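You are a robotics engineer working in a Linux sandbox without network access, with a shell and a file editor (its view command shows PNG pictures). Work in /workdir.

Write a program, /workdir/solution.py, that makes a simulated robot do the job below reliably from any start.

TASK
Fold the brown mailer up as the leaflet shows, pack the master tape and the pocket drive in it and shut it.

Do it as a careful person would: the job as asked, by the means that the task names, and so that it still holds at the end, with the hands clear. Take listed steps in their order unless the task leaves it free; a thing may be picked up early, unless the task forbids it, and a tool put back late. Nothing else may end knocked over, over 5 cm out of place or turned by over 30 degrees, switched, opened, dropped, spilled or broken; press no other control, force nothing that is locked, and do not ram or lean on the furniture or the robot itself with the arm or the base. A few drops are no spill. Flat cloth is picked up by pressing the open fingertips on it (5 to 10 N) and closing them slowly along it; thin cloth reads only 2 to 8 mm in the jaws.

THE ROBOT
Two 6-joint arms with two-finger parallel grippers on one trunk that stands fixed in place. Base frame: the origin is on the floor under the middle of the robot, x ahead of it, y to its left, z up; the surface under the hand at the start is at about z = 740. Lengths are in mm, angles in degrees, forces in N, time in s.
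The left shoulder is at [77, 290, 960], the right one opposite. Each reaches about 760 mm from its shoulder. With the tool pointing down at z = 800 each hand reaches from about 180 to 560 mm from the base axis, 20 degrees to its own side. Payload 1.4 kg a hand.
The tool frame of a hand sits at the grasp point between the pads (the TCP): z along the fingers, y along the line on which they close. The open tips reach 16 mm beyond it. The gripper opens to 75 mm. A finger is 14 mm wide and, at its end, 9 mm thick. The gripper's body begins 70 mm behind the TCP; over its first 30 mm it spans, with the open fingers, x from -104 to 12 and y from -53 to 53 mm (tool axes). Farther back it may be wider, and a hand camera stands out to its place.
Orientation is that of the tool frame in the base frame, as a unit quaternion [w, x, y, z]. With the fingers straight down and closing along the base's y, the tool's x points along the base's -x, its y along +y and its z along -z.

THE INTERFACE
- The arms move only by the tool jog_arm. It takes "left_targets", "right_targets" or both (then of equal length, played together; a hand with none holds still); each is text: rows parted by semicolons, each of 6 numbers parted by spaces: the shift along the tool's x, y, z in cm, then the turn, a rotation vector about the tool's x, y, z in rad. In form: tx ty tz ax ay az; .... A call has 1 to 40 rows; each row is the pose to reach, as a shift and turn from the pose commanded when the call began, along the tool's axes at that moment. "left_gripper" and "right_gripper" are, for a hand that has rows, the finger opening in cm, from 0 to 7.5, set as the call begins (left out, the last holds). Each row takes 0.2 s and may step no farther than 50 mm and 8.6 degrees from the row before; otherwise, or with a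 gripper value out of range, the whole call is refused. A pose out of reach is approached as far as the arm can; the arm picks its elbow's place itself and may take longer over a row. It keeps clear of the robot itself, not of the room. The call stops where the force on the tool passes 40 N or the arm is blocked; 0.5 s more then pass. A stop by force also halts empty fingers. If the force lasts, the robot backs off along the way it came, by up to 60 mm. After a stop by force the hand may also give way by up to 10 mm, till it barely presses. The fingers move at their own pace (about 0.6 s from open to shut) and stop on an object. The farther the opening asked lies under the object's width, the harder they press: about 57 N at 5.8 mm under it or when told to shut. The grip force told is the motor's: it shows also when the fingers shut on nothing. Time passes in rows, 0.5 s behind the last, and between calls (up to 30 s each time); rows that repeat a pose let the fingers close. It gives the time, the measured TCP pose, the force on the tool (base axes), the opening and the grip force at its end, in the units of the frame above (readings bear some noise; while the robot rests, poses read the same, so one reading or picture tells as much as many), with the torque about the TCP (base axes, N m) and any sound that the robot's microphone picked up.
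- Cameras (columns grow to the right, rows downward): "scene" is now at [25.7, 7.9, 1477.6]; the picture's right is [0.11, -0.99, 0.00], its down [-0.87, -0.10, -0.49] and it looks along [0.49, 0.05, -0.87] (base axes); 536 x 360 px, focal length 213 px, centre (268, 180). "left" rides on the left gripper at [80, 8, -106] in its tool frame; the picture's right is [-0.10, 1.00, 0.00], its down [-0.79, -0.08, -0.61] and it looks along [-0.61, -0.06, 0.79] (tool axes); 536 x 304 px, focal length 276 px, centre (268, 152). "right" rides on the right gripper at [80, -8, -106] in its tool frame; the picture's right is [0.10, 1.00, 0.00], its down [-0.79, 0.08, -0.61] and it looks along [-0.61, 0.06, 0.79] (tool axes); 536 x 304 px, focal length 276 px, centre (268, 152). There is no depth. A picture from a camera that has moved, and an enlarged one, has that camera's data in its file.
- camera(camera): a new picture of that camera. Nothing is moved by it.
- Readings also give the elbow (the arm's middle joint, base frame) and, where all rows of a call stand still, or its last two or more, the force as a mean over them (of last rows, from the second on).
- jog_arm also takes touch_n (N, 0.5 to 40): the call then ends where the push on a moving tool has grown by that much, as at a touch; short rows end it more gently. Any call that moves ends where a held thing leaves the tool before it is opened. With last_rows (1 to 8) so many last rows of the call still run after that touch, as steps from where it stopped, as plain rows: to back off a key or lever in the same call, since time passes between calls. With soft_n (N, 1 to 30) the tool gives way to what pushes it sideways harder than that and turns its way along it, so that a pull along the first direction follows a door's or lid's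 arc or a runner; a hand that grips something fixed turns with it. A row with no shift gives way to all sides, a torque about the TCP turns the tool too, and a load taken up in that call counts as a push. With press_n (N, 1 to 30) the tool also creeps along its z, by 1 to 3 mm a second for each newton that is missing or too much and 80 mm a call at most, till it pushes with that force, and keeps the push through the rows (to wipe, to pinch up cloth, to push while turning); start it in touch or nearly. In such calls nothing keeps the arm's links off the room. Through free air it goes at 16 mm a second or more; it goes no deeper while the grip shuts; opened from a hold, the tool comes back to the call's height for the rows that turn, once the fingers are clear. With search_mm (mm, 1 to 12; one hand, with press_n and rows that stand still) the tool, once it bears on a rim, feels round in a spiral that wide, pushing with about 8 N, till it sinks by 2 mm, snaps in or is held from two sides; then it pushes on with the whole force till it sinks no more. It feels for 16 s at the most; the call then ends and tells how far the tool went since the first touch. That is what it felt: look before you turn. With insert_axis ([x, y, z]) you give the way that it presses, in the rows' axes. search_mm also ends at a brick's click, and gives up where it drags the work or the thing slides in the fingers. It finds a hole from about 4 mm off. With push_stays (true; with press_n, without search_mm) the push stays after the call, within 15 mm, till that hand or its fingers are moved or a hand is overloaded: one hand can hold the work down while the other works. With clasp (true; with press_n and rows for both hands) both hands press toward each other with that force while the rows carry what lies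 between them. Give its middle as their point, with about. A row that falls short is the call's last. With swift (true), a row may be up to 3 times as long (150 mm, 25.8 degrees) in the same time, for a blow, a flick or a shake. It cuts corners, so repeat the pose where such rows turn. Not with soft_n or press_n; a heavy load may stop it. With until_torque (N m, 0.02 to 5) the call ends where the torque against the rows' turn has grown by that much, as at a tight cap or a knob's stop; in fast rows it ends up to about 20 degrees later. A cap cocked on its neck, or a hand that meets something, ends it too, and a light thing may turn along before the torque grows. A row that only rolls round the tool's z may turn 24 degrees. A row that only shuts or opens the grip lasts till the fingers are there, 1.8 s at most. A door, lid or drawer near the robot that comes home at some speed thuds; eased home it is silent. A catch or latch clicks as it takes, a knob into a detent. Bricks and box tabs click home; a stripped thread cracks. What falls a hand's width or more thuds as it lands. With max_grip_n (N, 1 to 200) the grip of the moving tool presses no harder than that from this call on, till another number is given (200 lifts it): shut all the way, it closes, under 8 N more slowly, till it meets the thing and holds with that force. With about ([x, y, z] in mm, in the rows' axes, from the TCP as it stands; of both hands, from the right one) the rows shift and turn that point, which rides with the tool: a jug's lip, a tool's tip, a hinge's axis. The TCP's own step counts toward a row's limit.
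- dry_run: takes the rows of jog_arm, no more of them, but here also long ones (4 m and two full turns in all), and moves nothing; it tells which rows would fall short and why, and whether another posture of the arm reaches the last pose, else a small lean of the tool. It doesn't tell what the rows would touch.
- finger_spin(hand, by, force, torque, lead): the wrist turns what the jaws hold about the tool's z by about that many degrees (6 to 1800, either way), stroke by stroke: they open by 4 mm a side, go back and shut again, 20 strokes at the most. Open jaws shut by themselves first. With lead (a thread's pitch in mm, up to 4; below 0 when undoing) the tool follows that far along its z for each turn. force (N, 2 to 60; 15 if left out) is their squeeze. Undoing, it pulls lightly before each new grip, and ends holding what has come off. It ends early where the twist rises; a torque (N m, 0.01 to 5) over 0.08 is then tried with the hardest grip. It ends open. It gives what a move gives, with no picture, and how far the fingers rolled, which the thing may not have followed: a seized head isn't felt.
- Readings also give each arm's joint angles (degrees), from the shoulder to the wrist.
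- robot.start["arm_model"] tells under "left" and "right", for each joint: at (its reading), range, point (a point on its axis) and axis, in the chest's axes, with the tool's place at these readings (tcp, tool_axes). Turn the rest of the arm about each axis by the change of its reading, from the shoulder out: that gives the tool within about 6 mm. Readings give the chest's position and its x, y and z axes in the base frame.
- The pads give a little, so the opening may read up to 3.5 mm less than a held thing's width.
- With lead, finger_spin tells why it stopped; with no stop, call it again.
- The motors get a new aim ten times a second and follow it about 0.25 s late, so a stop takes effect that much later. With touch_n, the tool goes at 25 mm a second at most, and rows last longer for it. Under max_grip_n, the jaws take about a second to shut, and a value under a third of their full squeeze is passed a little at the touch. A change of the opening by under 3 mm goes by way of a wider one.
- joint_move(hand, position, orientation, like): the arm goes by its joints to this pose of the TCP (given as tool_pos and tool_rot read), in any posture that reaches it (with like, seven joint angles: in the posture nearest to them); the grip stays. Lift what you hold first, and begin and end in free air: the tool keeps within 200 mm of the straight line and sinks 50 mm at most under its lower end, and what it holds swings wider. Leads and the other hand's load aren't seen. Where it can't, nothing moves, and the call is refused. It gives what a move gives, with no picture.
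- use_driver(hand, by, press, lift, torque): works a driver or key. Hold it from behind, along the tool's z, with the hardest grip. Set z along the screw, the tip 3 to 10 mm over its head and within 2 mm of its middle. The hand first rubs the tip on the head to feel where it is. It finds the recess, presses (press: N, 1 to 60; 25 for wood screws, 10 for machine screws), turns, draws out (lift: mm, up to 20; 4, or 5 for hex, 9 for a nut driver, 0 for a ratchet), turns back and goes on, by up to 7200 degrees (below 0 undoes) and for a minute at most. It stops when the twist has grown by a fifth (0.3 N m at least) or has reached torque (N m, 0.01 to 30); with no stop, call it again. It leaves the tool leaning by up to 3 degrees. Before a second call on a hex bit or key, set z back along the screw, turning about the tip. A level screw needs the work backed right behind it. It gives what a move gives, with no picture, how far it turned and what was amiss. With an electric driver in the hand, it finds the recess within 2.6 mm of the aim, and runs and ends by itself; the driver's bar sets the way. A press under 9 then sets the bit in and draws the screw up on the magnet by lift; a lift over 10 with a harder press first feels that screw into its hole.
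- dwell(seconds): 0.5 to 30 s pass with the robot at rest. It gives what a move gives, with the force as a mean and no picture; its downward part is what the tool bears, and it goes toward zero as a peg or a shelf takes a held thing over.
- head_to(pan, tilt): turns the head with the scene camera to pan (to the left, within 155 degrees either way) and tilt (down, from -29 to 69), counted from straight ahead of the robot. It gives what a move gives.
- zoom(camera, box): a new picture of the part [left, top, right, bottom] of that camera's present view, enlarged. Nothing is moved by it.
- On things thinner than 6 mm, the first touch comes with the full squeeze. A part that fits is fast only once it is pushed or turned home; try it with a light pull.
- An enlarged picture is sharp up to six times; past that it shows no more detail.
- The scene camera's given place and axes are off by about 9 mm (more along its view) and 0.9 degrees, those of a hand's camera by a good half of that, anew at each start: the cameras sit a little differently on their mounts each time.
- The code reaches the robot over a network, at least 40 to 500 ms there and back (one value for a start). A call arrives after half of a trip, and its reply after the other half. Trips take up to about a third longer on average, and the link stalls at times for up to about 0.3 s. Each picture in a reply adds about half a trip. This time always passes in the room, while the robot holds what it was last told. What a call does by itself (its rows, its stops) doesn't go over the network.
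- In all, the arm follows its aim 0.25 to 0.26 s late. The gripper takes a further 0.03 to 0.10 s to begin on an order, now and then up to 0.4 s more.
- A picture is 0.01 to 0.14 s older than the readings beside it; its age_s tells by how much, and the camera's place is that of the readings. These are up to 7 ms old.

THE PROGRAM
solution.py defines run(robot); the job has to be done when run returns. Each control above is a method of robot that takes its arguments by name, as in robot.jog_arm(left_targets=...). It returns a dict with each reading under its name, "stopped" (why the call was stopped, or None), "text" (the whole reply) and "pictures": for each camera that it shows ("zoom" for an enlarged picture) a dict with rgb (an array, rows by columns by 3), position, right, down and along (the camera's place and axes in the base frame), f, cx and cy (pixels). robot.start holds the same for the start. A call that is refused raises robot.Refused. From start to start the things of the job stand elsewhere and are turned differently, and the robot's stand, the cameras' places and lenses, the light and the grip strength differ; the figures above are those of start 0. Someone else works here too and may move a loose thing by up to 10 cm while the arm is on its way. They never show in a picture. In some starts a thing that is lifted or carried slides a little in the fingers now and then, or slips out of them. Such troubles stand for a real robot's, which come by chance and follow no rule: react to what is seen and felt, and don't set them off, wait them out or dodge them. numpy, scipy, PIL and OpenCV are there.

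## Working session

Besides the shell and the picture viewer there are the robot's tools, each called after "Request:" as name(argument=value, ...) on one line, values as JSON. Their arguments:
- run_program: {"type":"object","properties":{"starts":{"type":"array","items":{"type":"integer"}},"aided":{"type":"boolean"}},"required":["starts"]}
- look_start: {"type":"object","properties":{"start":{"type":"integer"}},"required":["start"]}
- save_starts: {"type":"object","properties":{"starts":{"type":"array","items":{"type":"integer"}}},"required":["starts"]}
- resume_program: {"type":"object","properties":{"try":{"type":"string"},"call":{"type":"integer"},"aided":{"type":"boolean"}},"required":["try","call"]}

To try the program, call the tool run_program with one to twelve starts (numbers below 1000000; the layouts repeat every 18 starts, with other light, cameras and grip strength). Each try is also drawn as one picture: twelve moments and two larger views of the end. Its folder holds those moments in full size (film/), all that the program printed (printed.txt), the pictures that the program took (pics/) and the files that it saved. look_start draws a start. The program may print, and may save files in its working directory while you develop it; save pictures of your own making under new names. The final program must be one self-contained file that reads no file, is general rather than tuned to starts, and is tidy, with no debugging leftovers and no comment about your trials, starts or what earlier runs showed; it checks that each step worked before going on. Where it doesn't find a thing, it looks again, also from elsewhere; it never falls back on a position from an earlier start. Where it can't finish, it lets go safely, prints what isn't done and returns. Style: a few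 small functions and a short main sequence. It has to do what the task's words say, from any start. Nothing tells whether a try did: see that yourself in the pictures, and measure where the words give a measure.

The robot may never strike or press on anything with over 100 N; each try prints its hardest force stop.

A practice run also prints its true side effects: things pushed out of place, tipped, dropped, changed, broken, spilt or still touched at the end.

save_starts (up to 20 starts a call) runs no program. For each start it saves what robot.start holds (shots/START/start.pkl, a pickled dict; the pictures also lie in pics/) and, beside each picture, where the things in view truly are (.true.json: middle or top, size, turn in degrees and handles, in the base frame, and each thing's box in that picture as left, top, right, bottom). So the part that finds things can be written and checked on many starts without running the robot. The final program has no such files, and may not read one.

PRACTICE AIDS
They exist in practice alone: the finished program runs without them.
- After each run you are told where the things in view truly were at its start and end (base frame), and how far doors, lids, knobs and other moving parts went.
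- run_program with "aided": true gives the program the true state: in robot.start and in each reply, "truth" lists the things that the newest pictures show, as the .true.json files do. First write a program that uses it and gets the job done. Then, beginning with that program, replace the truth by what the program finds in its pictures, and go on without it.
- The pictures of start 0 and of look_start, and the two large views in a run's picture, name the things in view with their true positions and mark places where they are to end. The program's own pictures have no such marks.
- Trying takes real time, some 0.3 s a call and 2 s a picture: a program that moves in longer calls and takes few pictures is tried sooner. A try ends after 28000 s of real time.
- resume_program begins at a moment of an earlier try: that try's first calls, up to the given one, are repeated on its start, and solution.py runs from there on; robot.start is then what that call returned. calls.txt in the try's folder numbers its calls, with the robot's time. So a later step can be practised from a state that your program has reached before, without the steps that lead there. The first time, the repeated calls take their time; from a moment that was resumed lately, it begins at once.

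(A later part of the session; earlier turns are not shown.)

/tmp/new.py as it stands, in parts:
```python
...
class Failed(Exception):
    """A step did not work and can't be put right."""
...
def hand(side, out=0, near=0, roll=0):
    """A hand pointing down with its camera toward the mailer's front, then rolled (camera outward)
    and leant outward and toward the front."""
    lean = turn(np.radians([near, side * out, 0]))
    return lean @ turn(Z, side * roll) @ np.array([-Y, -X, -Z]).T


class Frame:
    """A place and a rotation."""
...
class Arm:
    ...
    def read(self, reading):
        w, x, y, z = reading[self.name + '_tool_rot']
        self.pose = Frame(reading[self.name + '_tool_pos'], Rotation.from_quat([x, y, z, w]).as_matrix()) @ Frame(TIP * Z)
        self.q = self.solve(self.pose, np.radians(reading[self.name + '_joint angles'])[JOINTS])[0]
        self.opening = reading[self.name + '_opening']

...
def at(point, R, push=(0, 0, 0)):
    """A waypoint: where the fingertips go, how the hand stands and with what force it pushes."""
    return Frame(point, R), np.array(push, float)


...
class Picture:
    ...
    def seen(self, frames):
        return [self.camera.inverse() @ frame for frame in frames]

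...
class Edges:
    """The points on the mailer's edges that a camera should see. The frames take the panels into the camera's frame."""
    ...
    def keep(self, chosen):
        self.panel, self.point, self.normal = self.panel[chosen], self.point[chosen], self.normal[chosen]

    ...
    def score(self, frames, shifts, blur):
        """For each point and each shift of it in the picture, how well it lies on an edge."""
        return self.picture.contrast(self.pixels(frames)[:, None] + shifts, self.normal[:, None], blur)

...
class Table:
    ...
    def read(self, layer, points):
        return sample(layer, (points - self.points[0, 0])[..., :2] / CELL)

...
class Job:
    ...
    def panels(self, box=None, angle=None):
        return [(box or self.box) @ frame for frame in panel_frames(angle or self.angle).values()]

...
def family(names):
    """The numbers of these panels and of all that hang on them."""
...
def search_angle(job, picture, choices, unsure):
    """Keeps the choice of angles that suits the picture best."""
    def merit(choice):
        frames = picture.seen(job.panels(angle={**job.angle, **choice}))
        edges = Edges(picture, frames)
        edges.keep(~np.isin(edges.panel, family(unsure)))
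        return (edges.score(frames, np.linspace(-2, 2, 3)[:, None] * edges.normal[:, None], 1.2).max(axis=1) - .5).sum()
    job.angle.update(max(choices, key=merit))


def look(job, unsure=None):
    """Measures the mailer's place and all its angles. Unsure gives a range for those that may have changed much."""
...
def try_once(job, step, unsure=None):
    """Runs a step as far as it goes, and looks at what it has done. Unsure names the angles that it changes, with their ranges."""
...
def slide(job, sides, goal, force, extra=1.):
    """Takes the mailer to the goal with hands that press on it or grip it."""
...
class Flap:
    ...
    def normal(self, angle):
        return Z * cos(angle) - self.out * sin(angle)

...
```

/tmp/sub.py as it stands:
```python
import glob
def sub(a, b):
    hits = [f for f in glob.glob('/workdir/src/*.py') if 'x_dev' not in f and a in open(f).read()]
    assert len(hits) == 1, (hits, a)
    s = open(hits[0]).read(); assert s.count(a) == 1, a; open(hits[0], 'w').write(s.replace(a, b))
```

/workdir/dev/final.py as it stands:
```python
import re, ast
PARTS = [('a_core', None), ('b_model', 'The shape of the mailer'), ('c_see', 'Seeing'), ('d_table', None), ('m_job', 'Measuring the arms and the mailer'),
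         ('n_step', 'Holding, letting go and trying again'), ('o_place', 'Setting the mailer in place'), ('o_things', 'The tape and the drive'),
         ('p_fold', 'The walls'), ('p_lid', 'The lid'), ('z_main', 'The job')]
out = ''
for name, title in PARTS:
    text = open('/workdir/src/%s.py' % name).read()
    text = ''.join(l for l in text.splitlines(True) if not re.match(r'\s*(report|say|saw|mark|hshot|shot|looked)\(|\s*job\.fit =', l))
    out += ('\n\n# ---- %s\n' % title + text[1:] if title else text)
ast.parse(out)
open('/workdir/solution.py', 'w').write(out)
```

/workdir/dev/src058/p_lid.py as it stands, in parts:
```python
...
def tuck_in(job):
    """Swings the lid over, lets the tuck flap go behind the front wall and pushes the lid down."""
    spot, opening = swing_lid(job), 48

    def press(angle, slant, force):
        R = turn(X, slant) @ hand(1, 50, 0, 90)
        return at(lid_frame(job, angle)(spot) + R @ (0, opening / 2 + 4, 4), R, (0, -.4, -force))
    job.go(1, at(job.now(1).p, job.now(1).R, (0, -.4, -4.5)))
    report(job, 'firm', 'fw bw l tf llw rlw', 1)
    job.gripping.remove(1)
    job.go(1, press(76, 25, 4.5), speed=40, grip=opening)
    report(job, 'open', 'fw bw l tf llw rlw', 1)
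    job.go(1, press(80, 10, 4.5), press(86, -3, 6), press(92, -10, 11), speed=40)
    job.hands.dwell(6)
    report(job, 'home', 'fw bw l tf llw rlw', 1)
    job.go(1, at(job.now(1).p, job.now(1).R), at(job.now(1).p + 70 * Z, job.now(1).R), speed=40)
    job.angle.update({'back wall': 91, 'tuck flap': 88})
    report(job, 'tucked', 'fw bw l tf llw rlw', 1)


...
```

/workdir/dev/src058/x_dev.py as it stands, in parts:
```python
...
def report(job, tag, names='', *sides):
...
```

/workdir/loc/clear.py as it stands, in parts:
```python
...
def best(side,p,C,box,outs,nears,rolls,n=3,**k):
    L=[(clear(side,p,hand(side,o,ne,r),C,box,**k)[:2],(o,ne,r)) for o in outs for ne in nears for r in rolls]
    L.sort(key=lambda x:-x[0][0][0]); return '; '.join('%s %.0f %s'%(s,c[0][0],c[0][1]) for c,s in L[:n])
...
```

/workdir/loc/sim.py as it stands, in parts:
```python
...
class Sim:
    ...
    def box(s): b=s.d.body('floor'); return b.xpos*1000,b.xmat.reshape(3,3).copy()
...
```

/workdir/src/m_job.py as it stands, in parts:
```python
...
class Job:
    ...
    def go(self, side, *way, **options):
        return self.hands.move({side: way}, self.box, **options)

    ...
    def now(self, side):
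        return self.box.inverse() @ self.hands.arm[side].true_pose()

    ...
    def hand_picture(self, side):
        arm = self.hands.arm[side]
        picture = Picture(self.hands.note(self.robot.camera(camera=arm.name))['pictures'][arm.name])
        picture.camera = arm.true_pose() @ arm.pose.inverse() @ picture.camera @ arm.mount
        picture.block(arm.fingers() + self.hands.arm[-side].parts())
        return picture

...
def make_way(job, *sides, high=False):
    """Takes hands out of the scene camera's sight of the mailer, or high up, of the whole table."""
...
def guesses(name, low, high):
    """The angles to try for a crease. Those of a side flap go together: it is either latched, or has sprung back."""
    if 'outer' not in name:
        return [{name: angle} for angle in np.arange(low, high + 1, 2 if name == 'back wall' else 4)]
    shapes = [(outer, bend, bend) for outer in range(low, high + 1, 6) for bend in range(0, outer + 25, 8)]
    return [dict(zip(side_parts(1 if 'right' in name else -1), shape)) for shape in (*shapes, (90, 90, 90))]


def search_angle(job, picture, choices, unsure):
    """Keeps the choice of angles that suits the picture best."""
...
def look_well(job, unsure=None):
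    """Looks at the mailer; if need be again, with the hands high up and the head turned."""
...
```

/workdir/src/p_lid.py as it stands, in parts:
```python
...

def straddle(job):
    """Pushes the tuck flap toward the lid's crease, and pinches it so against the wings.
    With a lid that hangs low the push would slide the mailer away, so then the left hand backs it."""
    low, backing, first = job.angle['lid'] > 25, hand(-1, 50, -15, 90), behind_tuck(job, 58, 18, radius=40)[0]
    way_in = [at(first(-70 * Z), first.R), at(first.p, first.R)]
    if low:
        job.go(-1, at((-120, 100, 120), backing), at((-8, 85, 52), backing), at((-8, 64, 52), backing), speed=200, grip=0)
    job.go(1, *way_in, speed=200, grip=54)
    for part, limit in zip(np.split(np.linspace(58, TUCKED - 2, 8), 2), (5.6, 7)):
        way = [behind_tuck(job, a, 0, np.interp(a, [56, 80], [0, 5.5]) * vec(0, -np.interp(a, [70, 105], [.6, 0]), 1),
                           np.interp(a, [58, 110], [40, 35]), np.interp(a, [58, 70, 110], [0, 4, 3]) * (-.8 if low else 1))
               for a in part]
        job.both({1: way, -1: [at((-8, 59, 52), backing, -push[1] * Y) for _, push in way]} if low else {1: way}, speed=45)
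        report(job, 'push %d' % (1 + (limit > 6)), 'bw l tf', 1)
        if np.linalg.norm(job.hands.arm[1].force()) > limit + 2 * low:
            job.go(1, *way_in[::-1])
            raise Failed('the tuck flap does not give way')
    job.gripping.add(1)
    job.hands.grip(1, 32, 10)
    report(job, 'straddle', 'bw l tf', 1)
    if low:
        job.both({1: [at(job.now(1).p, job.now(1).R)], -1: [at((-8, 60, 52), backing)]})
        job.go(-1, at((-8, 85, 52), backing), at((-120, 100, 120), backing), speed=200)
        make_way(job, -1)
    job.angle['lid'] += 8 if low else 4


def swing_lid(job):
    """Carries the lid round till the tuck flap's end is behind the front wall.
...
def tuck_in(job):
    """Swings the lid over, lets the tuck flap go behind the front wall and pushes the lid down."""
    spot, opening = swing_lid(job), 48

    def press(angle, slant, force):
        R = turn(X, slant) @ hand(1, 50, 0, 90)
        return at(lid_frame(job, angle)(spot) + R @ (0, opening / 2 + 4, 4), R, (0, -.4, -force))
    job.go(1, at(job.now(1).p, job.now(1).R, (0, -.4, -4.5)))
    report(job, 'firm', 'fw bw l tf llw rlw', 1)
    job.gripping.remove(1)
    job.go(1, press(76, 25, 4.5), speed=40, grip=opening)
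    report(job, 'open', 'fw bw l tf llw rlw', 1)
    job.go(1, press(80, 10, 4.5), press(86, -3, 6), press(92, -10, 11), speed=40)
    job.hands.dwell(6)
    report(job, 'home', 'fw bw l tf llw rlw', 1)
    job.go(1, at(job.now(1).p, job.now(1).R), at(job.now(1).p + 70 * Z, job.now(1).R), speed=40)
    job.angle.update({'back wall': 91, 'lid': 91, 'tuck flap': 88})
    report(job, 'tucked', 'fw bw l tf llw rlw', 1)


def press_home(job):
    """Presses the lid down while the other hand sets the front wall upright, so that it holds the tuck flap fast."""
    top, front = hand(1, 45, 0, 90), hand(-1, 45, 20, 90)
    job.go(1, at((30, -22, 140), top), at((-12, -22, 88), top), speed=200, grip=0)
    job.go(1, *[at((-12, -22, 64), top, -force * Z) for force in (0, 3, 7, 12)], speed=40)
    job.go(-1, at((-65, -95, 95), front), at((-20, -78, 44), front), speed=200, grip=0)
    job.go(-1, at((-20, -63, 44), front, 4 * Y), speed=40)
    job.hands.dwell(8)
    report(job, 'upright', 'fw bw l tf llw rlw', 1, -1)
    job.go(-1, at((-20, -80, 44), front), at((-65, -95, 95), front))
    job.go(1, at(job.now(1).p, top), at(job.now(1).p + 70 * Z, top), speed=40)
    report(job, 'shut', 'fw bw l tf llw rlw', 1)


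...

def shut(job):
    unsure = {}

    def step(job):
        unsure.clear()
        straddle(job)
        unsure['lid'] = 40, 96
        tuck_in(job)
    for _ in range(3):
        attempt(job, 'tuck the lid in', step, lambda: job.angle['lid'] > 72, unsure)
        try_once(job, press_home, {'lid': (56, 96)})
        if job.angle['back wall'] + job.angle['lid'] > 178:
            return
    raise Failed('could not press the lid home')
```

```bash
cd /workdir; cat src/a_core.py | sed -n 1,400p
```

```text
"""Fold the brown mailer, pack the master tape and the pocket drive, and shut it.

Lengths are in mm, angles in degrees and forces in N. The mailer's frame has its origin on the table
under the middle of its floor, X along its length, Y toward the lid and Z up. A side is +1 (right) or -1.
"""
import re
from contextlib import suppress

import cv2
import numpy as np
from scipy.spatial.transform import Rotation

X, Y, Z = np.eye(3)
NAME = {1: 'right', -1: 'left'}
STIFFNESS = np.array([80, 80, 80, 10, 10, 10.])  # of the joints, N m per rad
FLEX = .055  # a loaded link gives way by this share of its joint's trail, and the readings don't show it
CUBE = np.mgrid[-1:2:2, -1:2:2, -1:2:2].reshape(3, -1).T
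JOINTS = [0, 1, 3, 4, 5, 6]  # the third of the seven readings is no real joint
TIP = 16.  # the fingertips lie this far beyond the TCP


class Failed(Exception):
    """A step did not work and can't be put right."""


def vec(*values):
    return np.array(values, float)


def turn(axis, degrees=None):
    """The rotation about an axis, or the one given by a rotation vector in rad."""
    axis = np.asarray(axis, float)
    return cv2.Rodrigues(axis if degrees is None else axis * np.radians(degrees))[0]


def rotvec(R):
    return Rotation.from_matrix(R).as_rotvec()


def wrap(degrees):
    return (degrees + 180) % 360 - 180


def sin(degrees):
    return np.sin(np.radians(degrees))


def cos(degrees):
    return np.cos(np.radians(degrees))


def hand(side, out=0, near=0, roll=0):
    """A hand pointing down with its camera toward the mailer's front, then rolled (camera outward)
    and leant outward and toward the front."""
    lean = turn(np.radians([near, side * out, 0]))
    return lean @ turn(Z, side * roll) @ np.array([-Y, -X, -Z]).T


class Frame:
    """A place and a rotation."""

    def __init__(self, p=(0, 0, 0), R=np.eye(3)):
        self.p, self.R = np.array(p, float), np.array(R, float)

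    def __call__(self, points):
        return np.asarray(points, float) @ self.R.T + self.p

    def __matmul__(self, other):
        return Frame(self(other.p), self.R @ other.R)

    def inverse(self):
        return Frame(-self.R.T @ self.p, self.R.T)

    def toward(self, other, share):
        return Frame(self.p + (other.p - self.p) * share, self.R @ turn(rotvec(self.R.T @ other.R) * share))

    def gap(self, other):
        return np.linalg.norm(self.p - other.p), np.degrees(np.linalg.norm(rotvec(self.R.T @ other.R)))

    @property
    def yaw(self):
        return np.degrees(np.arctan2(self.R[1, 0], self.R[0, 0]))


class Arm:
    """One arm's kinematics. Its poses are those of the point between the fingertips."""

    def __init__(self, side, reading, model):
        self.side, self.name = side, NAME[side]
        chest = Frame(reading['chest position'], np.array(reading['chest axes']).T)
        self.at = np.radians(model['at'])[JOINTS]
        self.limits = np.radians(np.add(model['range'], (.5, -.5)))[JOINTS].T
        self.limits[0, 2] = np.radians(25)  # a straight elbow might flip over
        self.points = chest(model['point'])[JOINTS]
        axes = (np.array(model['axis']) @ chest.R.T)[JOINTS]
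        self.axes = axes / np.linalg.norm(axes, axis=1)[:, None]
        tool = Rotation.from_matrix(np.array(model['tool_axes']).T).as_matrix()
        self.home = chest @ Frame(model['tcp'], tool) @ Frame(TIP * Z)
        self.offset = np.zeros(6)  # from the joints' readings to their true angles
        self.shift = np.zeros(3)  # from where the arm is told to stand to where it does
        self.mount = Frame()  # from where the hand's camera is told to sit to where it does
        self.read(reading)
        self.settle()

    def read(self, reading):
        w, x, y, z = reading[self.name + '_tool_rot']
        self.pose = Frame(reading[self.name + '_tool_pos'], Rotation.from_quat([x, y, z, w]).as_matrix()) @ Frame(TIP * Z)
        self.q = self.solve(self.pose, np.radians(reading[self.name + '_joint angles'])[JOINTS])[0]
        self.opening = reading[self.name + '_opening']

    def settle(self):
        """Takes the present pose as what the motors were last told."""
        self.sent = self.pose
        self.aim, self.push = self.true_pose(), np.zeros(3)

    def links(self, q):
        """The pose at these joint angles, and a point and the axis of each joint."""
        link, points, axes = Frame(), [], []
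        for point, axis, angle in zip(self.points, self.axes, q - self.at):
            points.append(link(point))
            axes.append(link.R @ axis)
            R = turn(axis * angle)
            link = link @ Frame(point - R @ point, R)
        return link @ self.home, np.array(points), np.array(axes)

    def forward(self, q):
        """The pose and the Jacobian at these joint angles."""
        pose, points, axes = self.links(q)
        return pose, np.vstack([np.cross(axes, pose.p - points).T, axes.T])

    def solve(self, pose, q):
        """The joint angles near q for a pose, and by how much they miss it. At a joint's limit the hand's rotation gives way first."""
        weight = vec(1, 1, 1, 40, 40, 40)
        for _ in range(40):
            now, J = self.forward(q)
            miss, J = weight * np.r_[pose.p - now.p, rotvec(pose.R @ now.R.T)], J * weight[:, None]
            for _ in range(2):
                step = np.linalg.solve(J.T @ J + (4 + 20 * np.linalg.norm(miss)) * np.eye(6), J.T @ miss)
                J = J * ~((q <= self.limits[0]) & (step < 0) | (q >= self.limits[1]) & (step > 0))
            q = np.clip(q + step, *self.limits)
            if np.abs(step).max() < 1e-4:
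                break
        return q, np.linalg.norm(miss)

    def loaded(self, pose, push, q):
        """What to tell the soft joints so that they push with a force at a true pose."""
        q, miss = self.solve(Frame(-self.shift) @ pose, q)
        trail = self.forward(q)[1][:3].T @ push / 1000 / STIFFNESS
        return self.links(np.clip(q - self.offset + (1 + FLEX) * trail, *self.limits))[0], q, miss

    def trail(self):
        return self.solve(self.sent, self.q)[0] - self.q

    def force(self):
        """The force with which the fingertips push, from how far the joints trail."""
        weight = vec(1, 1, 1, 6, 6, 6)
        lever = self.forward(self.q)[1][:3].T * weight[:, None] / 1000
        return np.linalg.lstsq(lever, STIFFNESS * self.trail() * weight, rcond=None)[0]

    def true_pose(self):
        return Frame(self.shift) @ self.links(self.q + self.offset - FLEX * self.trail())[0]

    def fingers(self):
        """Points whose hulls cover the fingers and the palm."""
        pose = self.true_pose()
        corners = (7, -6, 8), (7, 8, 8), (-12, -6, 6), (-12, 8, 6), (16, -6, -75), (16, 32, -75), (-70, -6, -60), (-70, 32, -60)
        return [pose([(x, side * (self.opening / 2 + y), z) for x, y, z in corners]) for side in NAME] \
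            + [pose((-45, 0, -88) + CUBE * (60, 75, 12))]

    def parts(self):
        """Points whose hulls cover the whole arm."""
        pose, joints = self.true_pose(), self.links(self.q + self.offset)[1] + self.shift
        rods = [(joints[1], joints[2], 48), (joints[2], joints[3], 40), (joints[3], joints[4], 48),
                (joints[4], pose((-44, 0, -120)), 36), (pose((0, 0, -135)), pose((85, 0, -128)), 18)]
        return self.fingers() + [np.r_[a + CUBE * radius, b + CUBE * radius] for a, b, radius in rods]


def at(point, R, push=(0, 0, 0)):
    """A waypoint: where the fingertips go, how the hand stands and with what force it pushes."""
    return Frame(point, R), np.array(push, float)


class Hands:
    """Moves both arms along waypoints."""

    def __init__(self, robot):
        self.robot = robot
        self.arm = {side: Arm(side, robot.start, robot.start['arm_model'][name]) for side, name in NAME.items()}
        self.clicks = 0
        self.lost = True  # whether the motors' aim may differ from what they were last told

    def note(self, reply):
        if 'left_tool_pos' in reply:
            for arm in self.arm.values():
                arm.read(reply)
        self.clicks += 'click' in reply['text']
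        return reply

    def plan(self, arm, way, frame, speed):
        """Rows (told pose, meant pose, force) through the waypoints."""
        rows, q, last, last_push, told = [], arm.q, arm.aim, arm.push, arm.sent
        for pose, push in way:
            pose, push = frame @ pose, frame.R @ push
            shift, angle = last.gap(pose)
            count = max(shift / (speed / 5), angle / 6.5, np.linalg.norm(push - last_push) / 5, .1)
            for share in np.linspace(0, 1, int(np.ceil(count)) + 1)[1:]:
                meant, force = last.toward(pose, share), last_push + (push - last_push) * share
                before, (target, q, miss) = q, arm.loaded(meant, force, q)
                if miss > 25:
                    raise Failed('a pose is out of reach of the %s hand' % arm.name)
                shift, angle = told.gap(target)
                parts = int(max(shift / 42, angle / 8, np.abs(q - before).max() / .16)) + 1
                rows += [(told.toward(target, (i + 1) / parts), meant, force) for i in range(parts)]
                told = target
            last, last_push = pose, push
        return rows

    def move(self, ways, frame=Frame(), speed=100, grip=None):
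        """Takes the hands through their waypoints together."""
        rows = {side: self.plan(self.arm[side], way, frame, speed) for side, way in ways.items()}
        count = max(len(r) for r in rows.values())
        rows = {side: [r[i * len(r) // count] for i in range(count)] for side, r in rows.items()}
        first, lack = 0, 0
        while first < count:
            reply = self.jog({side: own[first:first + 40] for side, own in rows.items()}, grip)
            short = re.search(r'row (\d+):.*short by ([\d.]+) mm', reply['text'])  # such a row is its call's last
            last = min(count, first + (int(short[1]) if short else 40))
            for side, own in rows.items():
                arm = self.arm[side]
                arm.sent, arm.aim, arm.push = own[last - 1]
            if reply['stopped']:
                return self.go_on(reply['stopped'], {side: own[first:] for side, own in rows.items()}, speed)
            first, lack = last, lack + (float(short[2]) + 1 if short else 0)
            self.lost |= lack > 0
            if lack > 20 and first < count:
                raise Failed('a move fell short')

    def jog(self, rows, grip):
        call = {}
        for side, own in rows.items():
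            arm = self.arm[side]
            steps = [(arm.sent @ Frame(-TIP * Z)).inverse() @ row[0] @ Frame(-TIP * Z) for row in own]
            call[arm.name + '_targets'] = '; '.join('%.3f %.3f %.3f %.5f %.5f %.5f' % (*s.p / 10, *rotvec(s.R)) for s in steps)
            if grip is not None:
                call[arm.name + '_gripper'] = grip / 10
        return self.note(self.robot.jog_arm(**call))

    def go_on(self, why, rows, speed):
        """After a stop both arms go slack. A move that stopped only because card slid from the fingers is taken up again."""
        ways = {side: [(arm.aim, arm.push)] for side, arm in self.arm.items()}
        for arm in self.arm.values():
            arm.settle()
        self.lost = True
        row = re.search(r'row (\d+).*left the tool', why)
        if not row:
            raise Failed('a move was stopped')
        self.move({**ways, **{side: [r[1:] for r in own[int(row[1]) - 1:]] for side, own in rows.items()}}, speed=speed)

    def grip(self, side, opening, force=200):
        """Opens or shuts the fingers while the hand stands still, and gives the opening that they come to."""
        call = {NAME[side] + '_targets': '0 0 0 0 0 0', NAME[side] + '_gripper': opening / 10}
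        reply = self.note(self.robot.jog_arm(**call, max_grip_n=force))
        if reply['stopped']:
            self.go_on(reply['stopped'], {}, 100)
        return self.arm[side].opening

    def dwell(self, seconds):
        self.note(self.robot.dwell(seconds=seconds))

    def recover(self):
        """Tells both arms anew where to be, in the base frame. They must be in free air."""
        for arm in self.arm.values() if self.lost else ():
            tcp = arm.sent @ Frame(-TIP * Z)
            x, y, z, w = Rotation.from_matrix(tcp.R).as_quat().tolist()
            like = np.insert(np.degrees(arm.q), 2, 0).tolist()
            with suppress(self.robot.Refused):
                self.note(self.robot.joint_move(hand=arm.name, position=tcp.p.tolist(), orientation=[w, x, y, z], like=like))
        self.lost = False
```

```bash
cd /workdir; cat > /tmp/e1.py <<'EOF'
exec(open('/tmp/sub.py').read())
sub('''    """Keeps the choice of angles that suits the picture best."""
    def merit(choice):
        frames = picture.seen(job.panels(angle={**job.angle, **choice}))
        edges = Edges(picture, frames)
        edges.keep(~np.isin(edges.panel, family(unsure)))
        return (edges.score(frames, np.linspace(-2, 2, 3)[:, None] * edges.normal[:, None], 1.2).max(axis=1) - .5).sum()
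''','''    """Keeps the choice of angles that suits the picture best.
    From the head a shut lid looks much like one that is ajar, so the lid's expected angle counts too."""
    def merit(choice):
        angle = {**job.angle, **choice}
        frames = picture.seen(job.panels(angle=angle))
        edges = Edges(picture, frames)
        edges.keep(~np.isin(edges.panel, family(unsure)))
        scores = edges.score(frames, np.linspace(-2, 2, 3)[:, None] * edges.normal[:, None], 1.2).max(axis=1)
        return (scores - .5).sum() - .5 * abs(angle['lid'] - job.angle['lid'])
''')
EOF
python3 /tmp/e1.py; python3 dev/final.py; cp solution.py /tmp/new.py; cp dev/final058.py solution.py; nproc
(timeout 560 python3 dev/w1.py /tmp/new.py lid > /tmp/o_lid.txt 2>&1 &
timeout 560 python3 dev/w1.py /tmp/new.py all > /tmp/o_all.txt 2>&1 &
wait); cat /tmp/o_lid.txt /tmp/o_all.txt
```

```text
2
055_start58 366 [ 2. -0.  0.] 99 38
055_start58 366 [ 2. -0.  0.] 99 38
055_start58 366 [ 0. -0.  0.] 43 38
055_start58 386 [-0. -0.  0.] 67 52
055_start58 386 [-0. -0.  0.] 67 52
['/tmp/new.py', 'lid'] 5 of 108 in 137 s
055_start54 249 ears flat 0.66 [-6. -0.  0.] 84 84
['/tmp/new.py', 'all'] 1 of 118 in 170 s
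```

```bash
cd /workdir; grep -n -B14 -A24 'look      #366' runs/055_start58/log.txt | cut -c1-200 | sed -E 's/ +/ /g' | grep -v TEXT; python3 - <<'EOF'
import cv2,numpy as np
a=[cv2.imread('runs/055_start58/look%d.png'%k) for k in (366,386)]
cv2.imwrite('pics/s.png',np.hstack(a))
EOF
```

```text
144-push 1 #347 t=782 box [378 20 741] -87/0 bw=84 l=4 tf=100 R [ 23.2 59. 151.2] F [-0.3 0.3 -2.5] op 53.7
145-push 2 #348 t=784 box [378 20 741] -87/0 bw=84 l=4 tf=116 R [ 21.8 55.5 135.6] F [-1.2 1.1 -4. ] op 54.0
146-straddle #349 t=786 box [379 20 743] -87/2 bw=84 l=5 tf=116 R [ 21.2 51.1 139.7] F [-1.4 1.9 -5.1] op 34.4
147-free #350 t=787 box [379 20 741] -87/0 bw=83 l=4 tf=116 llw=98 rlw=98 R [ 21.2 49. 139.1] F [-0.2 0.8 -6.9] op 34.2
148-STOPPED stopped in row 5 (right hand): the held thing left the tool; the commanded pose is now the measured one
149-lid 24 #352 t=791 box [372 21 741] -88/0 fw=85 bw=91 l=13 tf=140 llw=91 rlw=96 R [ 26.1 15.4 120. ] F [ 0.2 0. -3.5] op 30.8
150-lid 48 #353 t=793 box [369 20 741] -89/0 fw=85 bw=91 l=24 tf=146 llw=91 rlw=94 R [ 25.8 0.8 107.7] F [ 0.1 -1.4 -1.5] op 32.0
151-lid 58 #354 t=794 box [369 20 741] -88/0 fw=85 bw=91 l=34 tf=146 llw=91 rlw=92 R [ 24.7 -6.9 100.3] F [-0.9 -0.6 -2.3] op 31.9
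152-lid 70 #355 t=796 box [369 21 741] -88/0 fw=85 bw=91 l=48 tf=146 llw=91 rlw=90 R [ 24.1 -15.7 89.2] F [-3.8 2. -4.9] op 32.0
153-firm #356 t=797 box [369 21 741] -88/0 fw=85 bw=91 l=52 tf=145 llw=91 rlw=90 R [ 25.4 -17.2 86.4] F [-0. -0.6 -3.7] op 32.0
154-open #357 t=798 box [369 20 741] -88/0 fw=85 bw=91 l=56 tf=125 llw=91 rlw=90 R [ 25.3 -25.3 81.4] F [-0.8 -0.6 -4.5] op 48.5
155-home #359 t=807 box [369 21 742] -88/1 fw=85 bw=91 l=60 tf=114 llw=91 rlw=90 R [ 24.1 -26.6 88.8] F [ -3.9 -0.5 -14.1] op 49.5
156-STOPPED stopped in row 5 (right hand): the held thing left the tool; the commanded pose is now the measured one
157-tucked #361 t=811 box [370 22 741] -89/0 fw=85 bw=91 l=33 tf=86 llw=91 rlw=90 R [ 24.9 -27. 152.4] F [ 1.5 -0.5 2.2] op 47.9
158:look #366 fit 0.89 box [373.1 22.6 740.7] -89.1 err [3.1 0.6] -0.1 tilt 0 fw=82(85?) bw=92(91?) l=38(33?) tf=88(86) rfe=97(89) rbe=86(90?) rlw=97(90) row=89(90?) rwt=90(80.4) riw=89(99?) lfe
159-push 1 #369 t=829 box [354 19 741] -83/0 bw=91 l=30 tf=114 R [ 26. -8.1 135. ] F [ 0.4 1.4 -1.2] op 54.0
160-push 2 #370 t=831 box [354 18 741] -83/0 bw=91 l=30 tf=141 R [ 23.1 5.7 117.3] F [-1.5 2.6 -1.9] op 54.0
161-straddle #371 t=833 box [354 18 742] -83/0 bw=91 l=23 tf=148 R [ 21.9 6.1 118.3] F [-1. 2.6 -1.9] op 33.2
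162-free #375 t=841 box [368 20 741] -77/0 bw=91 l=37 tf=129 llw=91 rlw=90 R [ 23.6 -1.2 113.4] F [-0.4 0.8 -3.1] op 32.4 LIMIT {'left': (6, [6, 41, 52, 88, 38, -80])}
163-lid 24 #375 t=841 box [368 20 741] -77/0 fw=85 bw=91 l=37 tf=129 llw=91 rlw=90 R [ 23.6 -1.2 113.4] F [-0.4 0.8 -3.1] op 32.4
164-lid 48 #376 t=842 box [368 20 741] -77/0 fw=85 bw=91 l=42 tf=129 llw=91 rlw=90 R [ 24.3 -5.4 108.2] F [ 0.4 0.9 -2.3] op 32.4
165-lid 58 #377 t=844 box [368 20 741] -77/0 fw=85 bw=91 l=53 tf=128 llw=91 rlw=90 R [ 25.2 -14.2 97.5] F [ 0.6 0.7 -1.4] op 32.4
166-lid 70 #378 t=845 box [368 20 741] -77/0 fw=85 bw=91 l=63 tf=128 llw=91 rlw=90 R [ 26. -20.8 84.7] F [ 0.3 0.4 -1.5] op 32.3
167-firm #379 t=846 box [366 18 741] -78/0 fw=85 bw=91 l=71 tf=124 llw=91 rlw=90 R [ 28.2 -27.3 76.9] F [ 0.6 -0.1 -3.1] op 32.2
168-open #380 t=847 box [363 16 741] -79/0 fw=82 bw=91 l=70 tf=99 llw=91 rlw=90 R [ 30.5 -34.3 76.8] F [ 1. -1.2 -1.6] op 47.6
169-home #382 t=856 box [361 14 741] -79/0 fw=82 bw=91 l=91 tf=89 llw=91 rlw=90 R [ 42.1 -51.8 66.5] F [-0.4 -0.5 -5.3] op 47.1
170-tucked #383 t=859 box [361 14 741] -79/0 fw=82 bw=91 l=68 tf=99 llw=91 rlw=90 R [ 42.7 -51.8 133.9] F [0.6 0.1 0.9] op 47.6
171-look #386 fit 0.90 box [364.8 15.3 740.7] -79.0 err [3.8 1.3] 0.0 tilt 0 fw=82(82?) bw=92(91?) l=52(68?) tf=91(99?) rfe=100(90) rbe=86(90?) rlw=98(90) row=88(90) rwt=90(80.4) riw=89(99?) lfe
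172-push 1 #389 t=874 box [329 4 741] -70/0 bw=91 l=68 tf=99 R [ 28.5 -14.9 128.2] F [-1. 1. -1.2] op 53.7
173-push 2 #390 t=876 box [329 4 741] -70/0 bw=91 l=68 tf=99 R [ 23.9 10.1 116.5] F [-0.6 0.4 -0.8] op 53.7
174-straddle #391 t=878 box [329 4 741] -70/0 bw=91 l=68 tf=99 R [ 24.3 10. 115.4] F [-0.4 0.3 -0.5] op 31.4
175-free #395 t=885 box [329 4 741] -70/0 bw=91 l=68 tf=99 llw=91 rlw=90 R [32.7 -1.4 98.6] F [-1.2 1. -1.6] op 31.4
176-lid 24 #395 t=885 box [329 4 741] -70/0 fw=82 bw=91 l=68 tf=99 llw=91 rlw=90 R [32.7 -1.4 98.6] F [-1.2 1. -1.6] op 31.4
177-lid 48 #395 t=885 box [329 4 741] -70/0 fw=82 bw=91 l=68 tf=99 llw=91 rlw=90 R [32.7 -1.4 98.6] F [-1.2 1. -1.6] op 31.4
178-lid 58 #395 t=885 box [329 4 741] -70/0 fw=82 bw=91 l=68 tf=99 llw=91 rlw=90 R [32.7 -1.4 98.6] F [-1.2 1. -1.6] op 31.4
179-lid 70 #396 t=887 box [329 4 741] -70/0 fw=82 bw=91 l=70 tf=99 llw=91 rlw=90 R [31.8 -6.8 94.5] F [-2.5 2.6 -2.9] op 31.4
180-firm #397 t=888 box [322 -2 741] -73/0 fw=82 bw=91 l=86 tf=92 llw=91 rlw=90 R [ 37.3 -17.4 79.9] F [-0.4 0.1 -2.8] op 31.1
181-open #398 t=889 box [310 -6 741] -77/0 fw=82 bw=91 l=84 tf=94 llw=91 rlw=90 R [ 37.8 -32.2 80.3] F [ 1.1 -1.2 0.7] op 48.2
182-home #400 t=898 box [310 -7 741] -77/0 fw=82 bw=91 l=74 tf=98 llw=91 rlw=90 R [ 46.7 -48.9 76.1] F [ 0.4 -0.1 -1.4] op 48.6
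```

View /workdir/pics/s.png

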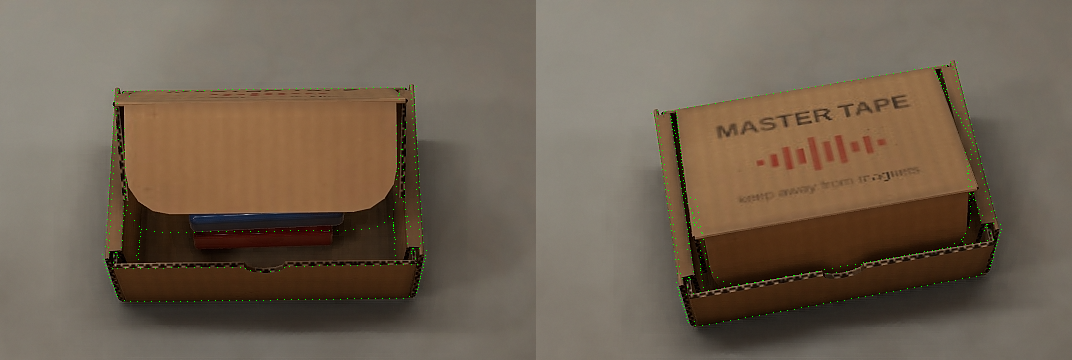

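```bash
cd /workdir; grep -h '^rest .* bw=.* l=.* llw=[^ ]* L' runs/05[3-7]_start*/log.txt | grep -v 'fw=\|tf=' | sed -E 's/.* (bw=[^ ]+ l=[^ ]+ llw=[^ ]+).*/\1/' | sort | uniq -c | sort -k3 | awk '{printf "%s %s %s %s | ", $1,$2,$3,$4}'; echo; echo; grep -c '^lift .*bw=' runs/05[3-7]_start*/log.txt | cut -d: -f2 | sort | uniq -c; cat runs/058_start1009/printed.txt | head -30; sed -n 1,140p src/c_see.py
```

```text
1 bw=56 l=-0 llw=16 | 1 bw=55 l=-1 llw=21 | 1 bw=67 l=0 llw=18 | 1 bw=66 l=0 llw=19 | 1 bw=67 l=0 llw=22 | 1 bw=68 l=0 llw=22 | 1 bw=68 l=0 llw=24 | 1 bw=69 l=0 llw=25 | 2 bw=78 l=1 llw=15 | 1 bw=78 l=1 llw=16 | 1 bw=77 l=1 llw=17 | 2 bw=78 l=1 llw=17 | 1 bw=77 l=1 llw=18 | 1 bw=78 l=1 llw=18 | 1 bw=73 l=1 llw=20 | 2 bw=77 l=1 llw=20 | 3 bw=77 l=1 llw=21 | 5 bw=77 l=1 llw=22 | 1 bw=75 l=1 llw=23 | 1 bw=78 l=1 llw=23 | 5 bw=77 l=1 llw=23 | 1 bw=76 l=1 llw=24 | 11 bw=77 l=1 llw=24 | 1 bw=74 l=1 llw=25 | 7 bw=77 l=1 llw=25 | 4 bw=77 l=1 llw=26 | 1 bw=74 l=1 llw=27 | 1 bw=78 l=1 llw=28 | 1 bw=73 l=1 llw=29 | 1 bw=54 l=2 llw=21 | 1 bw=78 l=4 llw=29 | 

     54 2
      5 3
      1 6
Setback: the mailer is not to be made out
Setback: the mailer is not to be made out
Setback: the mailer is not to be made out
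Setback: the fingers missed the lid
Setback: the mailer is not to be made out
Stopped: could not fold the right wall. Not done: fold its walls; pack the master tape and the pocket drive; shut the lid.


class Picture:
    """A camera's picture and the camera's place as it is told."""

    def __init__(self, data):
        self.rgb = np.float32(data['rgb'])
        axes = np.array([data['right'], data['down'], data['along']], float).T
        self.camera = Frame(data['position'], Rotation.from_matrix(axes).as_matrix())
        self.f, self.centre = data['f'], vec(data['cx'], data['cy']) - .5
        self.free = np.ones(self.rgb.shape[:2], np.float32)  # 0 where the robot is in the way
        self.slopes = {}
        self.brown = np.log((self.rgb[..., 0] + 10) / (self.rgb[..., 2] + 10))  # low on the table, highest on upright card
        self.light = np.log(self.rgb.mean(axis=2) + 10)

    def project(self, points):
        """The pixels of points that are given in the camera's frame."""
        return self.centre + self.f * points[..., :2] / np.maximum(points[..., 2:], 10)

    def seen(self, frames):
        return [self.camera.inverse() @ frame for frame in frames]

    def block(self, hulls):
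        """Marks what lies behind these parts of the robot as hidden."""
        for points in map(self.camera.inverse(), hulls):
            if points[:, 2].min() > 15:
                cv2.fillConvexPoly(self.free, cv2.convexHull(np.int32(self.project(points))), 0)

    def on_plane(self, pixels, height):
        """Where the rays through these pixels meet a level plane."""
        rays = np.insert((pixels - self.centre) / self.f, 2, 1, axis=-1) @ self.camera.R.T
        return self.camera.p + rays * (height - self.camera.p[2]) / rays[..., 2:]

    def contrast(self, pixels, normals, blur):
        """How strongly the card's brown, or else its brightness, falls off at the pixels, along the normals."""
        if blur not in self.slopes:
            smooth = cv2.GaussianBlur(np.dstack([self.brown, .3 * self.light]), (0, 0), blur)
            self.slopes[blur] = [cv2.Sobel(smooth, -1, *order) * self.free[..., None] * blur / 3.2 for order in ((1, 0), (0, 1))]
        dx, dy = (sample(slope, pixels) for slope in self.slopes[blur])
        across, along = -dx * normals[..., :1] - dy * normals[..., 1:], dx * normals[..., 1:] - dy * normals[..., :1]
        return np.tanh(np.maximum(across - .7 * np.abs(along), 0).max(axis=-1) / .25)


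def sample(image, pixels):
    flat = np.float32(pixels).reshape(len(pixels), -1, 2)
    return cv2.remap(image, flat, None, cv2.INTER_LINEAR).reshape(pixels.shape[:-1] + image.shape[2:])


def nudge(values):
    """The frame for a shift in mm and a turn in degrees."""
    return Frame(values[:3], turn(np.radians(values[3:6])))


class Edges:
    """The points on the mailer's edges that a camera should see. The frames take the panels into the camera's frame."""

    def __init__(self, picture, frames):
        self.picture = picture
        eyes = np.array([frame.inverse().p for frame in frames])[EDGE_PANEL] - EDGE_POINT
        face, rim = 1.5 * np.sign(eyes[:, 2:]) * Z, CUT & ((eyes * EDGE_NORMAL).sum(axis=1) > 0)
        self.panel, self.point = EDGE_PANEL, EDGE_POINT + np.where(rim[:, None], -face, face)
        points = self.place(frames)
        pixels = picture.project(points)
        along, out = (picture.project(self.place(frames, step)) - pixels for step in (np.cross(EDGE_NORMAL, Z), EDGE_NORMAL))
        self.normal = along[:, ::-1] * (1, -1) / (np.linalg.norm(along, axis=1)[:, None] + 1e-9)
        self.normal *= np.sign((self.normal * out).sum(axis=1))[:, None]
        axes = np.array([picture.camera.R @ frame.R[:, 2] for frame in frames])
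        own, other = axes[EDGE_PANEL], axes[EDGE_BEYOND]
        outline = (other * (points @ picture.camera.R.T)).sum(axis=1) * face[:, 2] > 0
        crease = ((own * other).sum(axis=1) < .8) & (outline | (np.abs(own[:, 2]) < np.abs(other[:, 2]) - .3))
        self.keep((CUT | crease) & (points[:, 2] > 40) & (sample(picture.free, pixels) > .5) & ~hidden(points, np.zeros(3), frames)
                  & (np.linalg.norm(along, axis=1) * points[:, 2] > .35 * picture.f))

    def keep(self, chosen):
        self.panel, self.point, self.normal = self.panel[chosen], self.point[chosen], self.normal[chosen]

    def place(self, frames, step=0):
        R, p = np.array([f.R for f in frames]), np.array([f.p for f in frames])
        return np.einsum('nij,nj->ni', R[self.panel], self.point + step) + p[self.panel]

    def pixels(self, frames):
        return self.picture.project(self.place(frames))

    def score(self, frames, shifts, blur):
        """For each point and each shift of it in the picture, how well it lies on an edge."""
        return self.picture.contrast(self.pixels(frames)[:, None] + shifts, self.normal[:, None], blur)

    def match(self, frames, reach):
        """Looks for the edges in the picture, across their run."""
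        steps = np.linspace(-reach, reach, 49)
        score = self.score(frames, steps[:, None] * self.normal[:, None], max(.8, reach / 8))
        best = (score * (1 - .4 * (steps / reach) ** 2)).argmax(axis=1)
        self.found = self.pixels(frames) + steps[best, None] * self.normal
        self.weight = score[np.arange(len(best)), best] * (np.abs(steps[best]) < reach)

    def misses(self, frames):
        return ((self.pixels(frames) - self.found) * self.normal).sum(axis=1) * self.weight


def adjust(misses, values, spread, tolerance, trust=None):
    """Robust least squares, where each value is thought to lie within its spread of zero."""
    for _ in range(5):
        miss = misses(values)
        J = np.array([(misses(values + step) - miss) / .01 for step in np.eye(len(values)) * .01]).T
        weight = .3 / (1 + (miss / tolerance) ** 2) ** 2 / (trust or tolerance) ** 2
        values = values - np.linalg.solve(J.T * weight @ J + np.diag(spread ** -2.), J.T * weight @ miss + values / spread ** 2)
    return values


def fit(picture, frames_for, values, spread, reaches):
    """Changes the values till the model lies on the picture's edges. Gives them, and the edges."""
    for reach in reaches:
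        edges = Edges(picture, frames_for(values))
        if len(edges.panel) < 20:
            raise Failed('the mailer is out of sight')
        edges.match(frames_for(values), reach)
        values = adjust(lambda v: edges.misses(frames_for(v)), values, spread, reach / 3)
    return values, edges


def aim_camera(picture, frames, reach=44):
    """The turn of the camera, in degrees, that roughly lays the model on the picture."""
    shifts = np.mgrid[-reach:reach + 1:2, -reach:reach + 1:2].reshape(2, -1).T
    best = (-1, None)
    for roll in range(-6, 7, 2):
        rolled = [Frame(R=turn(Z, roll)) @ frame for frame in frames]
        score = Edges(picture, rolled).score(rolled, shifts, 3).sum(axis=0)
        u, v = np.degrees(shifts[score.argmax()] / picture.f) * .85
        best = max(best, (score.max(), (-v, u, roll)))
    return best[1]


def find_blank(picture, table):
    """The frame of the flat blank, from a search of the whole table."""
    grid = np.mgrid[50:800:4, -450:550:4].transpose(1, 2, 0)
    pixels = picture.project(picture.camera.inverse()(np.insert(grid, 2, table + 3, axis=2)))
    smooth = cv2.GaussianBlur(sample(picture.brown, pixels), (0, 0), 1.2)
    free = cv2.erode(sample(picture.free, pixels), np.ones((5, 5)))
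    slope = np.array([cv2.Sobel(smooth, -1, *order) * free for order in ((0, 1), (1, 0))])
    slope /= np.linalg.norm(slope, axis=0) + .2
```

```bash
cd /workdir; cat loc/t2.py; cat loc/a5.py; cat dev/mk.sh; cat dev/final.py
```

```text
exec(open('/workdir/loc/h.py').read())
import os
s=Sim(box=eval(os.environ.get("B","(365,12,-48)")),items=((430,-350,0),(540,-350,0)),mu_t=.42); s.auto=1; s.views=eval(os.environ.get("V","[(70,25,(0,30,80),520)]"))
exec(open(sys.argv[1]).read())
try: run(s)
finally: s.sheet()
def main(job):
    if 'S' in os.environ: job.robot.preset(**eval('dict(%s)' % os.environ['S'])); job.hands.dwell(1)
    job.angle.update({n: TRUTH[n]['now'] for n in job.angle if n in TRUTH})
    look(job)
    shut(job)
#!/bin/bash
# usage: dev/mk.sh main.py [RUN MARK]  (development build with truth helpers; STATE = the mark of that run)
cd /workdir; (cat src/a_core.py src/b_model.py src/c_see.py src/d_table.py dev/model.py src/m_job.py src/x_dev.py src/n_step.py src/o_*.py src/p_*.py
if [ -n "$2" ]; then python3 -c "
import pickle,glob,sys
f=sorted(glob.glob('runs/$2*/marks.pkl'))[-1]; s=pickle.load(open(f,'rb'))['$3']; print('STATE =',repr(s)); print('resume',f,s[1]['calls'][1],file=sys.stderr)"; else echo "STATE = None"; fi
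cat "$1") > solution.py
python3 dev/names.py
import re, ast
PARTS = [('a_core', None), ('b_model', 'The shape of the mailer'), ('c_see', 'Seeing'), ('d_table', None), ('m_job', 'Measuring the arms and the mailer'),
         ('n_step', 'Holding, letting go and trying again'), ('o_place', 'Setting the mailer in place'), ('o_things', 'The tape and the drive'),
         ('p_fold', 'The walls'), ('p_lid', 'The lid'), ('z_main', 'The job')]
out = ''
for name, title in PARTS:
    text = open('/workdir/src/%s.py' % name).read()
    text = ''.join(l for l in text.splitlines(True) if not re.match(r'\s*(report|say|saw|mark|hshot|shot|looked)\(|\s*job\.fit =', l))
    out += ('\n\n# ---- %s\n' % title + text[1:] if title else text)
ast.parse(out)
open('/workdir/solution.py', 'w').write(out)
```

```bash
cd /workdir; cat loc/h.py; cp -r src dev/src058b; cat > /tmp/e2.py <<'EOF'
exec(open('/tmp/sub.py').read())
sub('''    """Keeps the choice of angles that suits the picture best.
    From the head a shut lid looks much like one that is ajar, so the lid's expected angle counts too."""
    def merit(choice):
        angle = {**job.angle, **choice}
        frames = picture.seen(job.panels(angle=angle))
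        edges = Edges(picture, frames)
        edges.keep(~np.isin(edges.panel, family(unsure)))
        scores = edges.score(frames, np.linspace(-2, 2, 3)[:, None] * edges.normal[:, None], 1.2).max(axis=1)
        return (scores - .5).sum() - .5 * abs(angle['lid'] - job.angle['lid'])
''','''    """Keeps the choice of angles that suits the picture best."""
    def merit(choice):
        frames = picture.seen(job.panels(angle={**job.angle, **choice}))
        edges = Edges(picture, frames)
        edges.keep(~np.isin(edges.panel, family(unsure)))
        return (edges.score(frames, np.linspace(-2, 2, 3)[:, None] * edges.normal[:, None], 1.2).max(axis=1) - .5).sum()
''')
sub("'back wall': 91, 'lid': 91, 'tuck flap': 88", "'back wall': 91, 'tuck flap': 88")
s=open('src/p_lid.py').read(); i=s.index('def shut(job):')
s=s[:i]+'''def look_at_lid(job):
    """From the head a lid that is ajar looks much like a shut one, so the right hand looks at it from the side."""
    job.go(1, at((200, 0, 170), hand(1, 20, 0, 90)), at((200, 0, 170), hand(1, 20, 0, 90)), speed=220, grip=75)
    search_angle(job, job.hand_picture(1), guesses('lid', 0, 96), ['tuck flap'])
    report(job, 'beside %d' % job.angle['lid'], 'bw l tf', 1)
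    make_way(job, 1)
    look_well(job)


def shut(job):
    for _ in range(8):
        tucked = job.angle['lid'] > 58  # else it would have sprung back farther
        try_once(job, press_home if tucked else tuck_in, {'lid': (0, 96)})
        look_at_lid(job)
        if tucked and job.angle['back wall'] + job.angle['lid'] > 178 and job.angle['front wall'] > 84:
            return
    raise Failed('could not press the lid home')
'''
open('src/p_lid.py','w').write(s)
sub('''    spot, opening = swing_lid(job), 48
''','''    straddle(job)
    spot, opening = swing_lid(job), 48
''')
sub('''    job.go(1, *[at((-12, -22, 64), top, -force * Z) for force in (0, 3, 7, 12)], speed=40)
''','''    job.go(1, *[at((-12, -22, 64), top, -force * Z) for force in (0, 3, 7, 12)], speed=40)
    if job.box.p[0] < 362:  # too near the trunk for the other hand
        slide(job, [1], Frame((380, *job.box.p[1:]), job.box.R), 12)
        job.go(1, at(job.now(1).p, top, -12 * Z))
        report(job, 'slid', 'fw bw l tf llw rlw', 1)
''')
EOF
python3 /tmp/e2.py; grep -h '^look' runs/05[5-7]_start*/log.txt | wc -l; for d in runs/05[4-7]_start*; do grep -A3 '^shut .*rlw' $d/log.txt | grep '^look' | tail -1 | sed -E 's/.*box \[([0-9.]+).* (fw=[^ ]+ bw=[^ ]+ l=[^ ]+).*/\1 \2/'; done | sort -k2 | awk '{printf "%s | ", $0}'
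```

```text
import sys,time,glob,pickle,os; sys.path.insert(0,'/workdir/loc')
import sim as SM
from sim import Sim
def _rd(s,stopped=None,_o=Sim.read):
    r=_o(s,stopped); r['chest position']=[0,0,960]; r['chest axes']=[[1,0,0],[0,1,0],[0,0,1]]; return r
Sim.read=_rd
MODEL=SM.MODEL; STATE=None
SRC=os.environ.get('SRC','/workdir/src')
for f in ['a_core','b_model','c_see','d_table','m_job','x_dev','n_step']+[p[13:-3] for p in sorted(glob.glob('/workdir/src/[op]_*.py'))]: exec(compile(open(f'{SRC}/{f}.py').read(),f,'exec'))
FLEX=0.
def look(job,unsure=None):
    job.hands.note(job.robot.dwell(.3)); m=TRUTH['brown mailer']; job.box=Frame([*m['centre'][:2],740],turn(Z,m['yaw'])); job.angle={n:TRUTH[n]['now'] for n in job.angle}; job.fit=1; looked(job)
Job.hand_picture=lambda job,side: None
def resume(s,name):
    st,A=pickle.load(open(f'/workdir/loc/{name}.pkl','rb')); s.restore(st); return resumed(s,A)
def fresh(s):
    job=Job(s); look(job); return job
class FakeTable(Table):
    def __init__(self, front=float(os.environ.get('FRONT', 200))):
        self.points = vec(450, 0, 740) + np.insert(np.mgrid[-700:701:CELL, -700:701:CELL], 2, 0, axis=0).T
        x, y = self.points[..., 0], self.points[..., 1]
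        self.edge = np.float32(np.minimum(x - front, np.minimum(y + 470, 450 - y))); self.taken = (x > front + 450) & (np.abs(y) < 130) | (y < -515); self.gap = np.zeros(x.shape, bool)
_jinit = Job.__init__
def _j(self, robot):
    _jinit(self, robot); self.table = FakeTable()
    if 'T' in os.environ: vars(self.table).update(pickle.load(open('/workdir/runs/048_start%s/table.pkl' % os.environ['T'], 'rb')))
    for l in [l for l in open('/workdir/runs/048_start%s/log.txt' % os.environ['T']) if l.startswith('saw')][:2] if 'T' in os.environ else []: self.table.forget(vec(*map(float, re.search(r'\[([^]]*)\]', l)[1].split())), 85)
Job.__init__ = _j
def _true_item(job, name):
    job.hands.note(job.robot.dwell(.1)); t = TRUTH[name]; return Frame(vec(*t['centre']) - ITEMS[name] * Z / 2, turn(Z, t['yaw']))
def see_items(job, names):
    make_way(job, 1, high=True); make_way(job, 1)
    for name in names: job.items[name] = _true_item(job, name)
def find_item(picture, name, near, reach, labelled=True):
    item = _true_item(JOB[0], name); return (.8 if np.linalg.norm((item.p - near)[:2]) < reach * 1.2 else .2), item
JOB = [None]
def _j2(self, robot): _j(self, robot); JOB[0] = self
Job.__init__ = _j2
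Job.close_up = lambda job, *a: None
1255
393.6 fw=85(89?) bw=92(91?) l=89(92?) | 395.3 fw=85(89?) bw=92(91?) l=91(92?) | 383.9 fw=85(90?) bw=94(91?) l=88(92?) | 391.4 fw=86(89?) bw=90(91?) l=92(92?) | 406.4 fw=86(89?) bw=90(91?) l=92(92?) | 392.7 fw=86(89?) bw=90(91?) l=93(92?) | 382.5 fw=86(89?) bw=91(91?) l=90(92?) | 384. fw=86(89?) bw=91(91?) l=90(92?) | 389.3 fw=86(89?) bw=91(91?) l=91(92?) | 391.5 fw=86(89?) bw=91(91?) l=91(92?) | 384.9 fw=86(89?) bw=91(91?) l=93(92?) | 372.6 fw=86(90?) bw=90(91?) l=92(92?) | 386.9 fw=86(90?) bw=90(91?) l=93(92) | 392. fw=86(90?) bw=90(91?) l=93(92) | 383.7 fw=86(90?) bw=90(91?) l=97(92?) | 399.3 fw=86(90?) bw=91(91?) l=89(92) | 388.8 fw=86(90?) bw=91(91?) l=89(92?) | 385.1 fw=86(90?) bw=91(91?) l=90(92) | 389.1 fw=86(90?) bw=91(91?) l=90(92?) | 401.5 fw=86(90?) bw=91(91?) l=90(92?) | 404.3 fw=86(90?) bw=91(91?) l=92(92?) | 404. fw=86(90?) bw=92(91?) l=88(92?) | 397.4 fw=86(90?) bw=92(91?) l=89(92?) | 385.3 fw=87(89?) bw=89(91?) l=93(92?) | 391. fw=87(89?) bw=91(91?) l=90(92?) | 401.6 fw=87(90?) bw=90(91?) l=92(92?) | 399.3 fw=87(90?) bw=90(91?) l=93(92?) | 391.6 fw=87(90?) bw=91(90?) l=90(92?) | 392.6 fw=87(90?) bw=91(90?) l=90(93?) | 396. fw=88(90?) bw=91(91?) l=90(92?) | 401.6 fw=88(90?) bw=92(91?) l=89(92?) | 398.1 fw=88(91?) bw=87(88?) l=97(95) | 381.1 fw=88(91?) bw=89(89?) l=92(94?) | 395.1 fw=89(90?) bw=90(90?) l=91(92) | 395.2 fw=89(90?) bw=90(91?) l=93(92?) | 394.6 fw=89(90?) bw=91(91?) l=89(92?) | 
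```

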